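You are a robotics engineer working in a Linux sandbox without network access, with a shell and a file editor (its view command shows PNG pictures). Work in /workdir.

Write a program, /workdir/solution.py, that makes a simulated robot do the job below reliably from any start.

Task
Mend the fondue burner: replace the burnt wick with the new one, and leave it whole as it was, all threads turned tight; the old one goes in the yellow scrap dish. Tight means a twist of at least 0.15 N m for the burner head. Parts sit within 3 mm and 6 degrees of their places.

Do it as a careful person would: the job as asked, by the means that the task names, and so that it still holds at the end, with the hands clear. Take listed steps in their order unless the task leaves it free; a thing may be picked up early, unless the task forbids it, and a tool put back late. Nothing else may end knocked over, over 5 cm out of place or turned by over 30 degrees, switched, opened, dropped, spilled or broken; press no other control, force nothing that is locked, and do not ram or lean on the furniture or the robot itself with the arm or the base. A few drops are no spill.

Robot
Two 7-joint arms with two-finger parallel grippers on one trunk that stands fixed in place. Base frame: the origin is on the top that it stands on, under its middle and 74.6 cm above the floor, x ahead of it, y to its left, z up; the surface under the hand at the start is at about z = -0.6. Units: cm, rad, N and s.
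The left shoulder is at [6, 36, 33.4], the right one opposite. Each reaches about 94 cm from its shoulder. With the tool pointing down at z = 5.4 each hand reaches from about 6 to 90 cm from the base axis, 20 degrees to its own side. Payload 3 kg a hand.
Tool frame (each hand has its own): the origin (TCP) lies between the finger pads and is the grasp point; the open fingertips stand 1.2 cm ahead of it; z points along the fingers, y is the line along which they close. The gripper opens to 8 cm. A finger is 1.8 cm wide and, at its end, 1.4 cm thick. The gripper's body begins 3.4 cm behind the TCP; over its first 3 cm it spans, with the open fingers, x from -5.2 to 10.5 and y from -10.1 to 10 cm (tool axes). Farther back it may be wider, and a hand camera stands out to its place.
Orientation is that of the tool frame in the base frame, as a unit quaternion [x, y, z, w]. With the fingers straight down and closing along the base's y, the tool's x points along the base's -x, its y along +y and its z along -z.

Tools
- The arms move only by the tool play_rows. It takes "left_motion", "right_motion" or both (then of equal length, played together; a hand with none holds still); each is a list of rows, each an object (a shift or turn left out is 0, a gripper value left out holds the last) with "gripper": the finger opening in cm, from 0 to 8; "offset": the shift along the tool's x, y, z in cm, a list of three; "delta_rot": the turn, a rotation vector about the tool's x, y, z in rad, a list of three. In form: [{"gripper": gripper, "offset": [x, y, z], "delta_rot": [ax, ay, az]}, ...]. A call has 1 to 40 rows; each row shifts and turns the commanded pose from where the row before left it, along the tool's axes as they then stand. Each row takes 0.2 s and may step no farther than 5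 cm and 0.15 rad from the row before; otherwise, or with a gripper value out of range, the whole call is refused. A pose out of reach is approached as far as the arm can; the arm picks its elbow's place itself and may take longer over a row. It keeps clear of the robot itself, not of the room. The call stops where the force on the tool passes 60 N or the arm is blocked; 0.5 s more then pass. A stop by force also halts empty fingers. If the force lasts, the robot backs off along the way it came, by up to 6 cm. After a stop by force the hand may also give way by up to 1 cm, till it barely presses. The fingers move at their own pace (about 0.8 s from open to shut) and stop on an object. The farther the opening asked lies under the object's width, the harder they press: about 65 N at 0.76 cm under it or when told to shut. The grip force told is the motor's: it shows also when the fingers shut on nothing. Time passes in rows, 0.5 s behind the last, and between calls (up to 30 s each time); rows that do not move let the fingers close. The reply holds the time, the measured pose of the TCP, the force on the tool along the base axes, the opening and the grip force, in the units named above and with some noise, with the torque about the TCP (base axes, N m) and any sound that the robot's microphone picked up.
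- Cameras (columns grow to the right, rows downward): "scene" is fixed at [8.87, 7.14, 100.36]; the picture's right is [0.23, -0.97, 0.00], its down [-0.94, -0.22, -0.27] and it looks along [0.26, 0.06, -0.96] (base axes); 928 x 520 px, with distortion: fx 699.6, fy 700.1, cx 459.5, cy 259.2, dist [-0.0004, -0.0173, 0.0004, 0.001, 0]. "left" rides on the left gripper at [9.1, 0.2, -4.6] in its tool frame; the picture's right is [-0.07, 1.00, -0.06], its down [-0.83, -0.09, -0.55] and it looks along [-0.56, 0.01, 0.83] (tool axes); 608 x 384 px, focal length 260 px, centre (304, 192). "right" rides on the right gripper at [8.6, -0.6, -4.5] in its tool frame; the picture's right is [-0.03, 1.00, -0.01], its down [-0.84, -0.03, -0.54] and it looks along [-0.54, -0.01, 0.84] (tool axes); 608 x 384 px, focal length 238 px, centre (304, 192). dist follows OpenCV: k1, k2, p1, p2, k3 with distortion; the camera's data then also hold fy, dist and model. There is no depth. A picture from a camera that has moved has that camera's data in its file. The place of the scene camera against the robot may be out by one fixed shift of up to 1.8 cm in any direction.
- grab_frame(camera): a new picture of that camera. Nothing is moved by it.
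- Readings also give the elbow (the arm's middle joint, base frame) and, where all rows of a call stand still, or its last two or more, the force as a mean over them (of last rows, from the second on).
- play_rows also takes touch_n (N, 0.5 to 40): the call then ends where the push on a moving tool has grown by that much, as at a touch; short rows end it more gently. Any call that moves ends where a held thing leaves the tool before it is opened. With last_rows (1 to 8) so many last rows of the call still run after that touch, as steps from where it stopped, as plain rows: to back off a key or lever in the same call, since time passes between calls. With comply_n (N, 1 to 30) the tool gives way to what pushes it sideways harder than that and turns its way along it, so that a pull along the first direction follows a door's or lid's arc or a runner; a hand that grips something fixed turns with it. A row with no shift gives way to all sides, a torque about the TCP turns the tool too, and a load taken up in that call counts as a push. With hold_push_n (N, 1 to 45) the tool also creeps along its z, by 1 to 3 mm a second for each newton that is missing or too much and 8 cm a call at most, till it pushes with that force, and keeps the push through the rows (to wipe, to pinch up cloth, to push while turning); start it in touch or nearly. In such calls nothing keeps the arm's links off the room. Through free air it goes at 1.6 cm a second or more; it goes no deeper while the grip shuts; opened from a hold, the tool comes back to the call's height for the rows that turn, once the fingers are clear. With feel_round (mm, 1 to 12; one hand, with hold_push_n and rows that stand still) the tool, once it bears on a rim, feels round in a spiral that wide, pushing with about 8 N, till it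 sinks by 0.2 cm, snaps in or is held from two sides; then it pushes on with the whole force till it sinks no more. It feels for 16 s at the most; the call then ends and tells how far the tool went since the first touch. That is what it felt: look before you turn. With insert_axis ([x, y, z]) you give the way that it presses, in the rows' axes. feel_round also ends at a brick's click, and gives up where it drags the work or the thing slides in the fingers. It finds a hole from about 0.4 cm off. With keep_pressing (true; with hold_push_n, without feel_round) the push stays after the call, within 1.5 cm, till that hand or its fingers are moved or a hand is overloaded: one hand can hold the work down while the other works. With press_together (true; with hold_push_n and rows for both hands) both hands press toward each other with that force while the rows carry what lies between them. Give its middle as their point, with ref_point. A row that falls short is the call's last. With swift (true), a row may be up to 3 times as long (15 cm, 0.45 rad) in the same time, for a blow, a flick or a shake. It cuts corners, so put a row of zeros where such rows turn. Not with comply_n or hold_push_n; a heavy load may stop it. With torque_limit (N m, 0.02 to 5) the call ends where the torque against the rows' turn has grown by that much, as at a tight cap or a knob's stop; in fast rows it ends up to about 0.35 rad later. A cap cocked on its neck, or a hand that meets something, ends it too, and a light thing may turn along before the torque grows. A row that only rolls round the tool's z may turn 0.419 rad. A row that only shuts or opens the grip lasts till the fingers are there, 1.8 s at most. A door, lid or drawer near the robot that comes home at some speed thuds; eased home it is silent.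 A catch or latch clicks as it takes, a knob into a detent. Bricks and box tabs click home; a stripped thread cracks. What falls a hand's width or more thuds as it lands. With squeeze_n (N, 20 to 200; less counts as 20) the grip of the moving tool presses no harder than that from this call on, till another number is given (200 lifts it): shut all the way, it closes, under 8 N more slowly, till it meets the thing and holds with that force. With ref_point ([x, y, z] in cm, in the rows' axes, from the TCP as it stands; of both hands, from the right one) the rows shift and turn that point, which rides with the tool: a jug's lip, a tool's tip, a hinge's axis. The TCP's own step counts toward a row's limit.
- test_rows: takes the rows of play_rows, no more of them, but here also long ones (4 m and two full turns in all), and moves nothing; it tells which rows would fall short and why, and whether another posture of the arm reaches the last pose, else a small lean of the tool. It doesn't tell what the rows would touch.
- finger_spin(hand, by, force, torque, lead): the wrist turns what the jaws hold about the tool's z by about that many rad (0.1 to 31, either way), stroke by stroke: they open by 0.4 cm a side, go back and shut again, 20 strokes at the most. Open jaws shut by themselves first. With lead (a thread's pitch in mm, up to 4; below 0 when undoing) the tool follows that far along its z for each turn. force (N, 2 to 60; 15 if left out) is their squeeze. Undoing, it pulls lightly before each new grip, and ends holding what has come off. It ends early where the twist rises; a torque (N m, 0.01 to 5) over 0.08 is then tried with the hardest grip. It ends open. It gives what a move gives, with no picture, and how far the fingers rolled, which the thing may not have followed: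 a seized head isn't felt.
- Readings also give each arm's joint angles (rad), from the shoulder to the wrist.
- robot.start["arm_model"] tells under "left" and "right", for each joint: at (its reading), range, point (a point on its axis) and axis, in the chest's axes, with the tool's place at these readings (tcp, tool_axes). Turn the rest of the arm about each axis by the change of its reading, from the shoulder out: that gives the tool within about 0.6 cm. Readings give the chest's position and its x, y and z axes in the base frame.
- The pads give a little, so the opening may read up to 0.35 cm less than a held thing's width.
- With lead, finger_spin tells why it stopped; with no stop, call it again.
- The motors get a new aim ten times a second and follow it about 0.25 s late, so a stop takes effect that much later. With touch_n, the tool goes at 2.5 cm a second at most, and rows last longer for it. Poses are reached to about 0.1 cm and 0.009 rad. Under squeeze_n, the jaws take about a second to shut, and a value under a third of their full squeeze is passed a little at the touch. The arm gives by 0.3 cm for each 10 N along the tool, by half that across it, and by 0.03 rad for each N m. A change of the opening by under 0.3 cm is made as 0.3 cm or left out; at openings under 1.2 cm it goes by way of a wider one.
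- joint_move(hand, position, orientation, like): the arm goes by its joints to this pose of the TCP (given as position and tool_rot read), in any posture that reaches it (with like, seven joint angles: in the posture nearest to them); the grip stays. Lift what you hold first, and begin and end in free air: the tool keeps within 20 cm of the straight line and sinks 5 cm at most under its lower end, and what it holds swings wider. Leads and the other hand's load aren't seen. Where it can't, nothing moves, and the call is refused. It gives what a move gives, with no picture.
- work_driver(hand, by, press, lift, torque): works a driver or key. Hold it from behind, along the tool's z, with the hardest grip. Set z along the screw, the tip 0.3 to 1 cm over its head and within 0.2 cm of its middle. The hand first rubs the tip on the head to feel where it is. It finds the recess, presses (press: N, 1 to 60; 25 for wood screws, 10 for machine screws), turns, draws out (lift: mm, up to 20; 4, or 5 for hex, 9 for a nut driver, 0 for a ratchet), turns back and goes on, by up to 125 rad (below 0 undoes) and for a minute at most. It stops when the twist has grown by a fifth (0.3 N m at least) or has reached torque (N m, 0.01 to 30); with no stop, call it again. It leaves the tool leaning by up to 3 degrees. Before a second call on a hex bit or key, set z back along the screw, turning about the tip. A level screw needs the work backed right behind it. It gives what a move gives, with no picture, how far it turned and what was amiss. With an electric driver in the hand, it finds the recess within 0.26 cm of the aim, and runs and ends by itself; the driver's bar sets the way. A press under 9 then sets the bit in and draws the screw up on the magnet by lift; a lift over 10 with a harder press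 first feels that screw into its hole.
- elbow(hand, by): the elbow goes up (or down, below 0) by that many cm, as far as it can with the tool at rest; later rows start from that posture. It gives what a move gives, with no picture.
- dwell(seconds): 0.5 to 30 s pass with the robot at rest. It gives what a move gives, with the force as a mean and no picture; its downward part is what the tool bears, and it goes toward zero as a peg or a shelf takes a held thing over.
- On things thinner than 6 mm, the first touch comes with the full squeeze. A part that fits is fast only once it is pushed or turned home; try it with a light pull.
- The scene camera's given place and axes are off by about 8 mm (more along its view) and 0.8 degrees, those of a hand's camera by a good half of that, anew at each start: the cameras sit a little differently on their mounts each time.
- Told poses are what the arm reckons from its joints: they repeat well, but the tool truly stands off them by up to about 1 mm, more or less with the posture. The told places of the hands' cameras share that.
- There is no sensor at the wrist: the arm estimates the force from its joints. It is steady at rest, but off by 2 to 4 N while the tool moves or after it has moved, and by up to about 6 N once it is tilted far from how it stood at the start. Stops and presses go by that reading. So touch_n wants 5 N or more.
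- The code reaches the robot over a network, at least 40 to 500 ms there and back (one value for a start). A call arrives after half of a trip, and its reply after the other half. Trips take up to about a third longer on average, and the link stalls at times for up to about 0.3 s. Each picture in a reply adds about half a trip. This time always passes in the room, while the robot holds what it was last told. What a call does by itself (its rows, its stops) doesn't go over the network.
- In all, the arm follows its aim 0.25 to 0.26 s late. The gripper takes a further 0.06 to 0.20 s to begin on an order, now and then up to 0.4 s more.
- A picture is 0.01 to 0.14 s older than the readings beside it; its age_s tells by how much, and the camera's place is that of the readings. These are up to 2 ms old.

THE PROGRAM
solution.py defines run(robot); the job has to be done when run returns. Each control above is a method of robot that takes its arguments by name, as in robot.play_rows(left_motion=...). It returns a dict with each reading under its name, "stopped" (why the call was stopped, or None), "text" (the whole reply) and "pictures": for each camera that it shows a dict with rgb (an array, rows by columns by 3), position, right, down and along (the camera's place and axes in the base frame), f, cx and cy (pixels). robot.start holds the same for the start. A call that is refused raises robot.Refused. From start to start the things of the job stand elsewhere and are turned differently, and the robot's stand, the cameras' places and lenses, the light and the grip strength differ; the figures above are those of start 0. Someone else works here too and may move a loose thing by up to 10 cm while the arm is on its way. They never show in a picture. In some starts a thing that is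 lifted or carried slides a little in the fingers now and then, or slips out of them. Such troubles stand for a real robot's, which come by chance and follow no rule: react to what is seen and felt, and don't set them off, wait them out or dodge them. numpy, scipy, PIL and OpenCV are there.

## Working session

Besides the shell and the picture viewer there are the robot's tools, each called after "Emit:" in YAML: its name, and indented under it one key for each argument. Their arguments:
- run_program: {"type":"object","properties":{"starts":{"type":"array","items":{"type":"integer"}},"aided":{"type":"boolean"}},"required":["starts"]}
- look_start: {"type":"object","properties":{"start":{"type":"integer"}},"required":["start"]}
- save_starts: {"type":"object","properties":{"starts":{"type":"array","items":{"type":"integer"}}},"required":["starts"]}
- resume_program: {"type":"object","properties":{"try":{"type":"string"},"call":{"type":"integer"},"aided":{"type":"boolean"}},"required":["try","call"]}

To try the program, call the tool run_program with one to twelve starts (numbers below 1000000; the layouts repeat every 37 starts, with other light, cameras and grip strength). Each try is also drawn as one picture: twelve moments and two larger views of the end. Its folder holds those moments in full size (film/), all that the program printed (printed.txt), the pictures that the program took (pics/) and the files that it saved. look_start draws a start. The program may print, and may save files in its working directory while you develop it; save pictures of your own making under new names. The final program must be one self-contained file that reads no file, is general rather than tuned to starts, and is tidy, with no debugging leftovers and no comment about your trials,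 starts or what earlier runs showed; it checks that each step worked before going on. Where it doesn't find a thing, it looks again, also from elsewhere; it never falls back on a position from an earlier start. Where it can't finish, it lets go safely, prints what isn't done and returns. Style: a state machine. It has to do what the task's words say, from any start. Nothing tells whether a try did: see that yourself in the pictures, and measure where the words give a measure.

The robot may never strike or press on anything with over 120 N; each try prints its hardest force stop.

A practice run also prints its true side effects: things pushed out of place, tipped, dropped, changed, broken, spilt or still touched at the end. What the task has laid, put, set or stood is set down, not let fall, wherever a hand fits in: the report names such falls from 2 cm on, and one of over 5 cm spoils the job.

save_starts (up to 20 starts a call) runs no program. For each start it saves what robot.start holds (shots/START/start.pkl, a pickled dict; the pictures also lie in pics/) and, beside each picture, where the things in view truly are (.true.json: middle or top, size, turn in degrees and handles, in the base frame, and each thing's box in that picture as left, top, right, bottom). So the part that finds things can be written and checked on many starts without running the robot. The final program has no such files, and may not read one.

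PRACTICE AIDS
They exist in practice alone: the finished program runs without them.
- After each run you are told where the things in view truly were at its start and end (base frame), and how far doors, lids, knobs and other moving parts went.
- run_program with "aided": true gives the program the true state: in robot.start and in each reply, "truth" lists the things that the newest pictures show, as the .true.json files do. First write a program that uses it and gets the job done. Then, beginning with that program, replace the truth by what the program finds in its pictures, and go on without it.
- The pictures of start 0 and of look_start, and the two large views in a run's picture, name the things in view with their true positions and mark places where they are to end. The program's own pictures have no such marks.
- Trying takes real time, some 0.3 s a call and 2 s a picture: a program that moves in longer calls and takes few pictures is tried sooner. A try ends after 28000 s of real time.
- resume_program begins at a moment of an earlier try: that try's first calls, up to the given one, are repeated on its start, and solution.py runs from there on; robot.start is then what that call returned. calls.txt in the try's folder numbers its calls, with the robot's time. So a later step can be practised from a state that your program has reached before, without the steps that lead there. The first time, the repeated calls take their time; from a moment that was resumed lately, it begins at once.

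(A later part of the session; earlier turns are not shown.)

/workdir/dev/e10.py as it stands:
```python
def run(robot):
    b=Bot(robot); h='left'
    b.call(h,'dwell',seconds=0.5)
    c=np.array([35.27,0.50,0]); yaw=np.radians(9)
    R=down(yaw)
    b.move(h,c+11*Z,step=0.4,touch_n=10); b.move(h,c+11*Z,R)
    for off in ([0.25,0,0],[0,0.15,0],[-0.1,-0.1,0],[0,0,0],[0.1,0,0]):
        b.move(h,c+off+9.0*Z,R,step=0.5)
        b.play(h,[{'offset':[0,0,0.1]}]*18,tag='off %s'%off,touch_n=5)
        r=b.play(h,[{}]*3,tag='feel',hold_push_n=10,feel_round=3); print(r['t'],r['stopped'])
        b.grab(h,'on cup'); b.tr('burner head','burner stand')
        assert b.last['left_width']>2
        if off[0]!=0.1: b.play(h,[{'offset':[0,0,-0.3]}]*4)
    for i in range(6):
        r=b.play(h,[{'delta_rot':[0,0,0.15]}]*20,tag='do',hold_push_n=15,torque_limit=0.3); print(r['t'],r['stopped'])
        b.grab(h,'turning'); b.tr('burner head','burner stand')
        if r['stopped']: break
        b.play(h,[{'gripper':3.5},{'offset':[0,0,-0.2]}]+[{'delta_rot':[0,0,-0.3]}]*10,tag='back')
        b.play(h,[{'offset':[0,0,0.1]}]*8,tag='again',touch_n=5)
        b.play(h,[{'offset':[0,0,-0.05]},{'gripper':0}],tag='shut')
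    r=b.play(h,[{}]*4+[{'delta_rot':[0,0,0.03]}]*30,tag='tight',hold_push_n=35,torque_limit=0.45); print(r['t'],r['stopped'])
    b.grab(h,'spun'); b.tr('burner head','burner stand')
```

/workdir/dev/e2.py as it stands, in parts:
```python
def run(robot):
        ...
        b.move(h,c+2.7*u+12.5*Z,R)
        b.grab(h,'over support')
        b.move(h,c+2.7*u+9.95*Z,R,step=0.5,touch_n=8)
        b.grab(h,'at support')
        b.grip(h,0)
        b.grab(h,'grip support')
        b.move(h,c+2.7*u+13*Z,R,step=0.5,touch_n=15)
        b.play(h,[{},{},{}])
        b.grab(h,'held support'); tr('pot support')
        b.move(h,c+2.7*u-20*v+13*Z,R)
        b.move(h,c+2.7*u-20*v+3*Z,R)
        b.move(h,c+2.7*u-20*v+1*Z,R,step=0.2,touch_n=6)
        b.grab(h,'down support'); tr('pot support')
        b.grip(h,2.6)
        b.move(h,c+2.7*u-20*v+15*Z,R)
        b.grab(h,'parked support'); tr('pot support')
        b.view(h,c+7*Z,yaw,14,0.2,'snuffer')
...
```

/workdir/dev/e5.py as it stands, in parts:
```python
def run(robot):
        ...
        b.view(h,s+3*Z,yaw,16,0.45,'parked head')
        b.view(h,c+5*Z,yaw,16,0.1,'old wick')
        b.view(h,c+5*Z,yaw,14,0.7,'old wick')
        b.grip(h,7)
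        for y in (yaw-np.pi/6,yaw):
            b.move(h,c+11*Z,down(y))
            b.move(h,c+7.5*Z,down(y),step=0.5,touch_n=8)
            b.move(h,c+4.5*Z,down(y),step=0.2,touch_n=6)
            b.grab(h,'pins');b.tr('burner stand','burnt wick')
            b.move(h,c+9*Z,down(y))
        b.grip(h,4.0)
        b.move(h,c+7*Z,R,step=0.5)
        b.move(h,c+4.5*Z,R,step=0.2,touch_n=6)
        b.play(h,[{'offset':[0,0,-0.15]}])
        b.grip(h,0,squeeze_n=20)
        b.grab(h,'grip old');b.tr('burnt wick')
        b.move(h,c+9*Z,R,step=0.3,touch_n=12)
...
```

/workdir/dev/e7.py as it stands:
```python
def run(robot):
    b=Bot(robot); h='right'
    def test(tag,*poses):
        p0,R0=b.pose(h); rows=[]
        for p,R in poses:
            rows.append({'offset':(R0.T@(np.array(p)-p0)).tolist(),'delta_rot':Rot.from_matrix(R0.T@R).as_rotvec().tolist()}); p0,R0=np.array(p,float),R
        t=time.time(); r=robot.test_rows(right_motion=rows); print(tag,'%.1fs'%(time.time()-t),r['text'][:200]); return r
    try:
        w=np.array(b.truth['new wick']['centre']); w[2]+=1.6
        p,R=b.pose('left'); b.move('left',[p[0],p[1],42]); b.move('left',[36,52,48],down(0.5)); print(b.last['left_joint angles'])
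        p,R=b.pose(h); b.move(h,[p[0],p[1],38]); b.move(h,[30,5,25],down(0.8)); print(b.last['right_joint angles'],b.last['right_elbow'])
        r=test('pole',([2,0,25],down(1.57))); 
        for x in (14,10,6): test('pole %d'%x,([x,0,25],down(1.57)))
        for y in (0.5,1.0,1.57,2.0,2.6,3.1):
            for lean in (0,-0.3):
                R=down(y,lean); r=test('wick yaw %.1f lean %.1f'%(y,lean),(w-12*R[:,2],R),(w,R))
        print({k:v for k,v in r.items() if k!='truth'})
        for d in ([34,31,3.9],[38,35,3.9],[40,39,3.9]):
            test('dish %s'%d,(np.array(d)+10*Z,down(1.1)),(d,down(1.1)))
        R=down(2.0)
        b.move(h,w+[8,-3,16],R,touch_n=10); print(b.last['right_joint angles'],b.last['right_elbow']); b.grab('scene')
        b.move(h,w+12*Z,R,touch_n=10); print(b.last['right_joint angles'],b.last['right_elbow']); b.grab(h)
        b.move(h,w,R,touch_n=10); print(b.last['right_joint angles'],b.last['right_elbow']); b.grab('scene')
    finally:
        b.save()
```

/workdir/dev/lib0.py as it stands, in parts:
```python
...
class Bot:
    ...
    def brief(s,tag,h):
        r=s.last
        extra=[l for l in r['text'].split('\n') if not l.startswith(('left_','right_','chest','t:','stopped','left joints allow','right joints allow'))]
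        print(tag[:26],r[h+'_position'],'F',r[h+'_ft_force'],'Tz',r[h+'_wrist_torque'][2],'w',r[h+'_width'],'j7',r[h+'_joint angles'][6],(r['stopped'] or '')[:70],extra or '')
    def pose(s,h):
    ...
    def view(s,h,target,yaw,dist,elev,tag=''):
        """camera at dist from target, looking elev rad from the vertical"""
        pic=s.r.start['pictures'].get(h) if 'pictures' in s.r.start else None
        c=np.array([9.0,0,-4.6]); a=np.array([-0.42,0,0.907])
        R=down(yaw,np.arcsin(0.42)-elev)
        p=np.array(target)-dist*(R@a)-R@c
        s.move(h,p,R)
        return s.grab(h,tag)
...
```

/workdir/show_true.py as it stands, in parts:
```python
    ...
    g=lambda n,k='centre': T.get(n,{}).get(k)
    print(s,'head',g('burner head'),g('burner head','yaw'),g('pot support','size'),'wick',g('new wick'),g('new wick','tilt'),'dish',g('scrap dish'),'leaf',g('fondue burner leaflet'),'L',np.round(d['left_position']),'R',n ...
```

```bash
mkdir -p /workdir/src; cd /workdir; cat > src/a_geometry.py <<'E'
"""Mend the fondue burner: take it apart, scrap the burnt wick, fit the new one and build it up again.

Lengths are in cm, angles in rad, forces in N. A pose is a 4 x 4 matrix in the base frame.
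The file runs from the bottom up: shapes, sight, the arms, the workplace, handling, and the state machine.
"""
from collections import namedtuple

import cv2
import numpy as np
from scipy import ndimage
from scipy.spatial.transform import Rotation

UP = np.array([0.0, 0.0, 1.0])
THIRD = 2 * np.pi / 3


# ---------------------------------------------------------------- poses

def pose(position=(0, 0, 0), axes=None):
    matrix = np.eye(4)
    matrix[:3, 3] = position
    if axes is not None:
        matrix[:3, :3] = axes
    return matrix


def turn(rotvec):
    return cv2.Rodrigues(np.asarray(rotvec, float))[0]


def rotvec_of(axes):
    return Rotation.from_matrix(axes).as_rotvec()


def inverse(matrix):
    return np.linalg.inv(matrix)


def apply(matrix, points):
    return np.asarray(points, float) @ matrix[:3, :3].T + matrix[:3, 3]


def shifted(matrix, by):
    return pose(matrix[:3, 3] + by, matrix[:3, :3])


def at_height(matrix, z):
    return shifted(matrix, (z - matrix[2, 3]) * UP)


def heading(angle):
    return np.array([np.cos(angle), np.sin(angle), 0.0])


def bearing(vector):
    return np.arctan2(vector[1], vector[0])


def wrap(angle, period=2 * np.pi):
    return (angle + period / 2) % period - period / 2


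def tilt_of(matrix):
    return np.arccos(np.clip(matrix[2, 2], -1, 1))


def swing(start, end):
    """The shortest rotation that takes one unit vector to another."""
    axis = np.cross(start, end)
    sine = np.linalg.norm(axis)
    axis = axis / sine if sine > 1e-9 else np.array([1.0, 0.0, 0.0])
    return turn(axis * np.arctan2(sine, start @ end))


def pointing_down(yaw, lean=0.0):
    """Tool axes with the camera facing along yaw. A positive lean tips the hand away from its camera."""
    return turn(yaw * UP) @ np.diag([-1.0, 1.0, -1.0]) @ turn([0, lean, 0])


def blend(start, end, share):
    rotvec = rotvec_of(start[:3, :3].T @ end[:3, :3])
    return pose((1 - share) * start[:3, 3] + share * end[:3, 3], start[:3, :3] @ turn(share * rotvec))


def apart(first, second):
    """The distance and the angle between two poses."""
    between = inverse(first) @ second
    return np.linalg.norm(between[:3, 3]), np.linalg.norm(rotvec_of(between[:3, :3]))


def flat_distance(first, second):
    return np.linalg.norm(np.asarray(first)[..., :2] - np.asarray(second)[..., :2], axis=-1)


# ---------------------------------------------------------------- shapes

def slab(origin, rays, low, high):
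    """Where rays enter and leave the space between two parallel planes."""
    rays = np.where(np.abs(rays) < 1e-9, 1e-9, rays)
    first, second = (low - origin) / rays, (high - origin) / rays
    return np.minimum(first, second), np.maximum(first, second)


class Tube:
    """An upright cylinder, hollow if it has a bore."""

    def __init__(self, colour, radius, low, high, bore=0.0, at=(0, 0, 0), sharp=True):
        self.colour, self.radius, self.low, self.high, self.bore = colour, radius, low, high, bore
        self.at, self.sharp = np.array(at, float), sharp

    def ring(self, radius, z):
        angles = np.linspace(0, 2 * np.pi, 16 if radius < 0.8 else 40 if radius < 3.5 else 90, endpoint=False)
        radial = np.stack([np.cos(angles), np.sin(angles), 0 * angles], 1)
        return self.at + radius * radial + z * UP, np.stack([-radial[:, 1], radial[:, 0], 0 * angles], 1)

    def edges(self, eye):
        """Points and tangents of the rims and of the two flanks as seen from the eye."""
        pieces = [self.ring(r, z) for r in (self.radius, self.bore) if r for z in (self.low, self.high)]
        distance = flat_distance(eye, self.at)
        if distance > self.radius:
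            count = 14 if self.high - self.low > 1.9 else 5
            heights = np.linspace(self.low, self.high, count + 2)[1:-1, None] * UP
            for side in (-1, 1):
                radial = heading(bearing(eye - self.at) + side * np.arccos(self.radius / distance))
                pieces.append((self.at + self.radius * radial + heights, np.tile(UP, (count, 1))))
        return pieces

    def surface(self):
        heights = np.linspace(self.low, self.high, int(self.high - self.low) + 2)
        radii = np.arange(self.radius, self.bore, -1.0)[1:]
        return np.vstack([self.ring(self.radius, z)[0][::2] for z in heights]
                         + [self.ring(r, self.high)[0][::2] for r in radii])

    def hit(self, origin, rays, shrink):
        """How far along each ray the tube begins; inf where it is missed."""
        offset = (origin - self.at)[:2]
        a = np.maximum(rays[:, 0] ** 2 + rays[:, 1] ** 2, 1e-12)
        b = rays[:, :2] @ offset

        def within(radius):
            root = np.sqrt(np.maximum(b * b - a * (offset @ offset - radius ** 2), 0))
            return (-b - root) / a, (-b + root) / a

        near, far = slab(origin[2], rays[:, 2], self.low + shrink, self.high - shrink)
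        wall_in, wall_out = within(self.radius - shrink)
        near, far = np.maximum(near, wall_in), np.minimum(far, wall_out)
        if self.bore:
            bore_in, bore_out = within(self.bore + shrink)
            near = np.where((bore_in <= near) & (near < bore_out), bore_out, near)
        return np.where((near < far) & (near > 0), near, np.inf)


class Bar:
    """A box between two corners, in a frame of its own."""

    def __init__(self, colour, low, high, frame=np.eye(4), sharp=True):
        self.colour, self.frame, self.sharp = colour, frame, sharp
        self.low, self.high = np.minimum(low, high).astype(float), np.maximum(low, high).astype(float)

    def edges(self, eye=None):
        pieces = []
        for axis in range(3):
            count = 12 if self.high[axis] - self.low[axis] > 2.8 else 4
            for corner in ((0, 0), (0, 1), (1, 0), (1, 1)):
                shares = np.insert(np.tile(np.array(corner, float), (count, 1)), axis,
                                   np.linspace(0.12, 0.88, count), axis=1)
                points = apply(self.frame, self.low + shares * (self.high - self.low))
                pieces.append((points, np.tile(self.frame[:3, axis], (count, 1))))
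        return pieces

    def surface(self):
        return np.vstack([points[::2] for points, _ in self.edges()])

    def hit(self, origin, rays, shrink):
        axes = self.frame[:3, :3]
        near, far = slab((origin - self.frame[:3, 3]) @ axes, rays @ axes, self.low + shrink, self.high - shrink)
        near, far = near.max(1), far.min(1)
        return np.where((near < far) & (near > 0), near, np.inf)

    def distance(self, points):
        """The distance of each point from the box, below 0 inside it."""
        local = (points - self.frame[:3, 3]) @ self.frame[:3, :3]
        beyond = np.maximum(self.low - local, local - self.high)
        return np.linalg.norm(np.maximum(beyond, 0), axis=1) + np.minimum(beyond.max(1), 0)

    def corners(self):
        return apply(self.frame, self.low + np.array(list(np.ndindex(2, 2, 2))) * (self.high - self.low))


class Body(namedtuple("Body", "solids pose scale")):
    """A shape at a place. Its own origin is the middle of its underside."""

    @property
    def position(self):
        return self.pose[:3, 3]

    @property
    def matrix(self):
        return self.pose * [self.scale, self.scale, self.scale, 1]

    def moved(self, new_pose):
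        return self._replace(pose=new_pose)

    def surface(self):
        return apply(self.matrix, np.vstack([solid.surface() for solid in self.solids]))


def cast(bodies, origin, rays, shrink=0.0):
    """For each ray: how far along it the first body lies, that body's number (or -1) and its colour there."""
    depth = np.full(len(rays), np.inf)
    owner, colour = np.full(len(rays), -1), np.full(len(rays), "", dtype="U8")
    for number, body in enumerate(bodies):
        into = inverse(body.matrix)
        local_origin, local_rays = apply(into, origin), rays @ into[:3, :3].T
        for solid in body.solids:
            reach = solid.hit(local_origin, local_rays, shrink)
            nearer = reach < depth
            depth[nearer], owner[nearer], colour[nearer] = reach[nearer], number, solid.colour
    return depth, owner, colour
E
cat > dev/geo.py <<'E'
exec(open('/workdir/src/a_geometry.py').read())
import pickle,json
D0=dict(plate_r=8.1,plate_h=0.8,R=6.7,post_r=0.6,post_h=8.5,pin_r=0.4,tip_r=0.22,tip_h=9.52,cup_r=2.05,cup_b=1.8,cup_h=3.48,
 sup_h=1.15,ring_r=5.5,ring_b=4.65,hub_r=1.2,spoke=0.46,eye_r=1.0,eye_b=0.53,
 head_r=2.4,head_h=2.95,col_r=1.28,col_b=1.0,col_h=3.72,cap_r=1.7,cap_h=1.1,knob_r=0.68,knob_h=2.7,wick_r=1.7,wick_h=2.87,
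 pad_x=0.9,pad_y=0.8,pad_z0=-0.6,pad_z1=1.2,fin_y=1.4,pad_y0=0.0)
def shapes(d,w=8):
    g=type('G',(),d); P=[g.R*heading(k*THIRD) for k in range(3)]
    S={}
    S['burner stand']=[Tube('red',g.plate_r,0,g.plate_h),Tube('steel',g.cup_r,g.plate_h,g.cup_h,g.cup_b)]+[t for p in P for t in (Tube('black',g.post_r,g.plate_h,g.post_h,at=p),Tube('steel',g.pin_r,g.post_h,9.1,at=p,sharp=False),Tube('steel',g.tip_r,g.tip_h-0.05,g.tip_h,at=p))]
    S['pot support']=[Tube('black',g.ring_r,0,g.sup_h,g.ring_b),Tube('black',g.hub_r,0,g.sup_h)]+[t for k,p in enumerate(P) for t in (Tube('black',g.eye_r,0,g.sup_h,g.eye_b,at=p),Bar('black',(0.8,-g.spoke,0.05),(6.0,g.spoke,g.sup_h-0.05),pose(axes=turn(k*THIRD*UP))))]
    S['burner head']=[Tube('copper',g.head_r,0,g.head_h,g.col_b),Tube('copper',g.col_r,g.head_h,g.col_h,g.col_b)]
    S['snuffer']=[Tube('steel',g.cap_r,0,g.cap_h),Tube('brown',g.knob_r,g.cap_h,g.knob_h)]
    S['new wick']=[Tube('cream',g.wick_r,0,g.wick_h)]; S['burnt wick']=[Tube('black',g.wick_r,0,g.wick_h)]
    S['fingers']=[b for s in (-1,1) for b in (Bar('pad',(-g.pad_x,s*(w/2+g.pad_y0),g.pad_z0),(g.pad_x,s*(w/2+g.pad_y),g.pad_z1)),Bar('finger',(-g.pad_x,s*(w/2+g.pad_y),g.pad_z0),(g.pad_x,s*(w/2+g.fin_y),g.pad_z1)),Bar('finger',(-1,s*(w/2),-3.4),(1,s*(w/2+2.6),g.pad_z0),sharp=False))]
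    return S
def load(run,h='left'):
    L=pickle.load(open(f'/workdir/runs/{run}/log.pkl','rb')); out=[]; last={}; T={}
    for tag,rep in L:
        last.update(rep)
        for th in rep.get('truth') or []: T[th['name']]=th
        if tag.startswith('grab '+h):
            p=rep['pictures'][h]
            out.append(dict(tag=tag,rgb=p['rgb'],cam=pose(p['position'],np.stack([p['right'],p['down'],p['along']],1)),f=p['f'],w=last[h+'_width'],truth=dict(T)))
    return out
def true_pose(th):
    y=np.radians(th['yaw']+90); c=np.array(th['centre'],float); c[2]=th['foot_top_z'][0]
    if th['name']=='pot support': c-=1.1*heading(y)
    return pose(c,turn(y*UP))
E
cat > dev/g1.py <<'E'
exec(open('/workdir/dev/geo.py').read())
import sys
V=load('003_start0')+load('004_start0')+load('007_start0')
st=pickle.load(open('/workdir/shots/0/start.pkl','rb')); p=st['pictures']['left']
mount=inverse(pose(st['left_position'],Rotation.from_quat(st['left_tool_rot']).as_matrix()))@pose(p['position'],np.stack([p['right'],p['down'],p['along']],1))
for i,v in enumerate(V): print(i,v['tag'],end='; ')
# groups of views with a static arrangement
names=list(D0); fixed=['tip_h','R']
A=[1,2,3,4,5,6,7,9,10]; B=[15,16,17]; C=[21,22,23]; Dd=[29,30,31,32]; E=[37,38,39]
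Ps={'s0':pose([35.2,0.4,0.58],turn(np.radians(-3)*UP)),'s1':pose([35.27,0.5,0.58],turn(np.radians(8.5)*UP)),'w':pose([28.9,20.5,0.58])}
seats={'pot support':'post_h','burner head':2.5,'snuffer':5.45,'burnt wick':1.9,'burner stand':0}
keys=names+['c%d'%i for i in range(7)]+[k+a for k in Ps for a in 'xyr']+['z','hz','wz']
x=np.array([D0[n] for n in names]+[0]*(len(keys)-len(names)),float); x0=x.copy()
sig=np.array([0.15]*len(names)+[0.5]*3+[0.01]*3+[0.005]+[0.1,0.1,0.02]*3+[0.03,0.03,0.03])
for k,s in dict(tip_h=0.02,post_h=0.03,col_h=0.03,head_h=0.03,wick_h=0.03,knob_h=0.03,cup_h=0.03).items(): sig[keys.index(k)]=s
def world(x,i):
    q=dict(zip(keys,x)); v=V[i]; S=shapes(q,v['w'])
    P={k:pose(M[:3,3]+[q[k+'x'],q[k+'y'],q['z']],turn(q[k+'r']*UP)@M[:3,:3]) for k,M in Ps.items()}
    s=P['s1' if i>=24 else 's0']
    zs={'burner stand':0,'pot support':q['post_h'],'burner head':2.5+q['hz'],'snuffer':2.5+q['hz']+q['head_h'],'burnt wick':1.9+q['wz']}
    parts=['burner stand']+(['pot support','burner head','snuffer'] if i in A+[8] else ['burner head','snuffer'] if i in B else ['burner head'] if i in C else ['burnt wick'] if i in Dd else [])
    bodies=[Body(S[n],shifted(s,zs[n]*UP),1.0) for n in parts]+[Body(S['new wick'],P['w'],1.0),Body(S['fingers'],v['cam']@inverse(mount),1.0)]
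    cam=v['cam']@pose([q['c0'],q['c1'],q['c2']],turn([q['c3'],q['c4'],q['c5']]))
    pts=[];tan=[]
    for b in bodies:
        eye=apply(inverse(b.matrix),cam[:3,3])
        for so in b.solids:
            if so.sharp:
                for a,t in so.edges(eye)[:4 if getattr(so,'bore',0) else 2] if isinstance(so,Tube) and flat_distance(apply(inverse(b.matrix),v['cam'][:3,3]),so.at)<so.radius+1.2 else so.edges(eye): pts.append(apply(b.matrix,a)); tan.append(t@b.pose[:3,:3].T)
    return bodies,cam,v['f']*(1+q['c6']),np.vstack(pts),np.vstack(tan)
def proj(cam,f,P):
    l=apply(inverse(cam),P); return l[:,:2]/np.maximum(l[:,2:],0.1)*f+[303.5,191.5]
use=A+B+C+Dd+E+[8]
def measure(x,i,K):
    bodies,cam,f,P,T=world(x,i); u=proj(cam,f,P); t=proj(cam,f,P+0.01*T)-u; t/=np.linalg.norm(t,axis=1,keepdims=True)+1e-12; n=np.stack([-t[:,1],t[:,0]],1)
    d,_,_=cast(bodies,cam[:3,3],P-cam[:3,3],0.02)
    ok=(d>1)&(u[:,0]>5)&(u[:,0]<602)&(u[:,1]>5)&(u[:,1]<378)
    rays=lambda uu:np.c_[(uu-[303.5,191.5])/f,np.ones(len(uu))]@cam[:3,:3].T
    c1=cast(bodies,cam[:3,3],rays(u+1*n))[2];c2=cast(bodies,cam[:3,3],rays(u-1*n))[2]
    c3=cast(bodies,cam[:3,3],rays(u+3.5*n))[2];c4=cast(bodies,cam[:3,3],rays(u-3.5*n))[2]
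    ok&=(c1!=c2)|((c3==c4)&(c1!='black')&(c1!='pad')&(c1!='finger'))
    ds=np.arange(-K-1,K+1.1,0.5); im=np.log(V[i]['rgb'].astype(np.float32)+60)
    pr=0
    for a in (-1.5,0,1.5):
        g=(u[:,None]+a*t[:,None]+ds[None,:,None]*n[:,None]).astype(np.float32); pr=pr+cv2.remap(im,g[...,0],g[...,1],cv2.INTER_CUBIC,borderMode=cv2.BORDER_REPLICATE)/3
    g=np.linalg.norm(ndimage.gaussian_filter1d(pr,1.4,axis=1,order=1),axis=2)*2
    a,b,c=g[:,:-2],g[:,1:-1],g[:,2:]; pk=(b>a)&(b>=c)
    off=ds[1:-1]+0.25*(a-c)/np.minimum(a-2*b+c,-1e-9)*pk
    s=pk*b**2/(b**2+0.05**2)*(b/b.max(1,keepdims=True).clip(1e-6))
    return ok,u[ok],n[ok],off[ok],s[ok]
for K,sg in ((16,7),(12,4),(8,2.5),(5,1.5),(4,1.0),(4,0.8),(4,0.8)):
    Js=[];Os=[];Ss=[]
    for i in use:
        ok,u,n,off,s=measure(x,i,K); J=np.zeros((len(u),len(x)))
        for k in range(len(x)):
            y=x.copy(); y[k]+=1e-5; _,cam,f,P,_=world(y,i); J[:,k]=((proj(cam,f,P[ok])-u)*n).sum(1)/1e-5
        Js.append(J);Os.append(off);Ss.append(s)
    J=np.vstack(Js);O=np.vstack(Os);S=np.vstack(Ss); dx=0*x
    for it in range(8):
        e=J@dx; w=S*np.exp(-0.5*((O-e[:,None])/sg)**2); W=w.sum(1); tgt=(w*O).sum(1)/(W+1e-9); ww=W/(W+0.2)/sg**2/4
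        dx=np.linalg.solve(J.T@(J*ww[:,None])+np.diag(1/sig**2),J.T@(ww*tgt)+(x0-x)/sig**2)
    x=x+dx; print(K,len(J),np.mean(W>0.2),np.sqrt(np.average((tgt-J@dx)**2,weights=ww)))
print({k:round(float(v),3) for k,v in zip(keys,x)})
out=[]
for i in (3,17,23,31,39,8):
    ok,u,n,off,s=measure(x,i,4); im=cv2.resize(V[i]['rgb'][...,::-1],None,fx=3,fy=3,interpolation=cv2.INTER_CUBIC)
    for a in u: cv2.circle(im,(int(round(a[0]*3+1)),int(round(a[1]*3+1))),1,(255,255,0),-1)
    out.append(im[450:1150,450:1400] if i!=8 else im[250:950,450:1400])
cv2.imwrite('/workdir/pics/m.png',np.vstack([np.hstack(out[i:i+2]) for i in (0,2,4)]))
E
time python3 dev/g1.py
```

```text
0 grab left leaflet; 1 grab left top far; 2 grab left top; 3 grab left obl; 4 grab left obl; 5 grab left obl; 6 grab left obl; 7 grab left wick; 8 grab left wick; 9 grab left over support; 10 grab left at support; 11 grab left grip support; 12 grab left held support; 13 grab left down support; 14 grab left parked support; 15 grab left snuffer; 16 grab left snuffer; 17 grab left at snuffer; 18 grab left held snuffer; 19 grab left down snuffer; 20 grab left parked snuffer; 21 grab left head; 22 grab left head; 23 grab left at head; 24 grab left held head; 25 grab left held head; 26 grab left held head; 27 grab left down head; 28 grab left parked head; 29 grab left old wick; 30 grab left old wick; 31 grab left pins; 32 grab left pins; 33 grab left grip old; 34 grab left held old; 35 grab left held old; 36 grab left dish; 37 grab left cup; 38 grab left cup; 39 grab left cup; 16 12958 0.9785460719246797 2.4701307176572693
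12 13476 0.9853814188186405 1.2971497056486982
8 14065 0.9772484891574831 0.8153993254565716
5 14241 0.9731760410083562 0.6181259816427469
4 14264 0.9467891194615816 0.5464139866646006
4 14290 0.911336599020294 0.5133522490344751
4 14297 0.9099111701755613 0.5136567797418314
{'plate_r': 8.01, 'plate_h': 0.95, 'R': 6.851, 'post_r': 0.561, 'post_h': 8.491, 'pin_r': 0.4, 'tip_r': 0.203, 'tip_h': 9.532, 'cup_r': 2.039, 'cup_b': 2.031, 'cup_h': 3.465, 'sup_h': 1.123, 'ring_r': 5.497, 'ring_b': 4.755, 'hub_r': 1.206, 'spoke': 0.45, 'eye_r': 0.899, 'eye_b': 0.259, 'head_r': 2.472, 'head_h': 2.824, 'col_r': 0.983, 'col_b': 1.221, 'col_h': 3.743, 'cap_r': 1.634, 'cap_h': 1.277, 'knob_r': 0.682, 'knob_h': 2.726, 'wick_r': 1.687, 'wick_h': 2.782, 'pad_x': 0.781, 'pad_y': 0.963, 'pad_z0': -0.518, 'pad_z1': 1.04, 'fin_y': 0.963, 'pad_y0': -0.021, 'c0': -0.009, 'c1': 0.42, 'c2': -0.433, 'c3': 0.01, 'c4': 0.004, 'c5': -0.003, 'c6': 0.002, 's0x': 0.023, 's0y': -0.006, 's0r': 0.007, 's1x': -0.011, 's1y': -0.009, 's1r': 0.0, 'wx': 0.053, 'wy': 0.01, 'wr': 0.0, 'z': 0.007, 'hz': -0.062, 'wz': -0.053}
real	0m34.941s
user	0m35.888s
sys	0m0.264s
```

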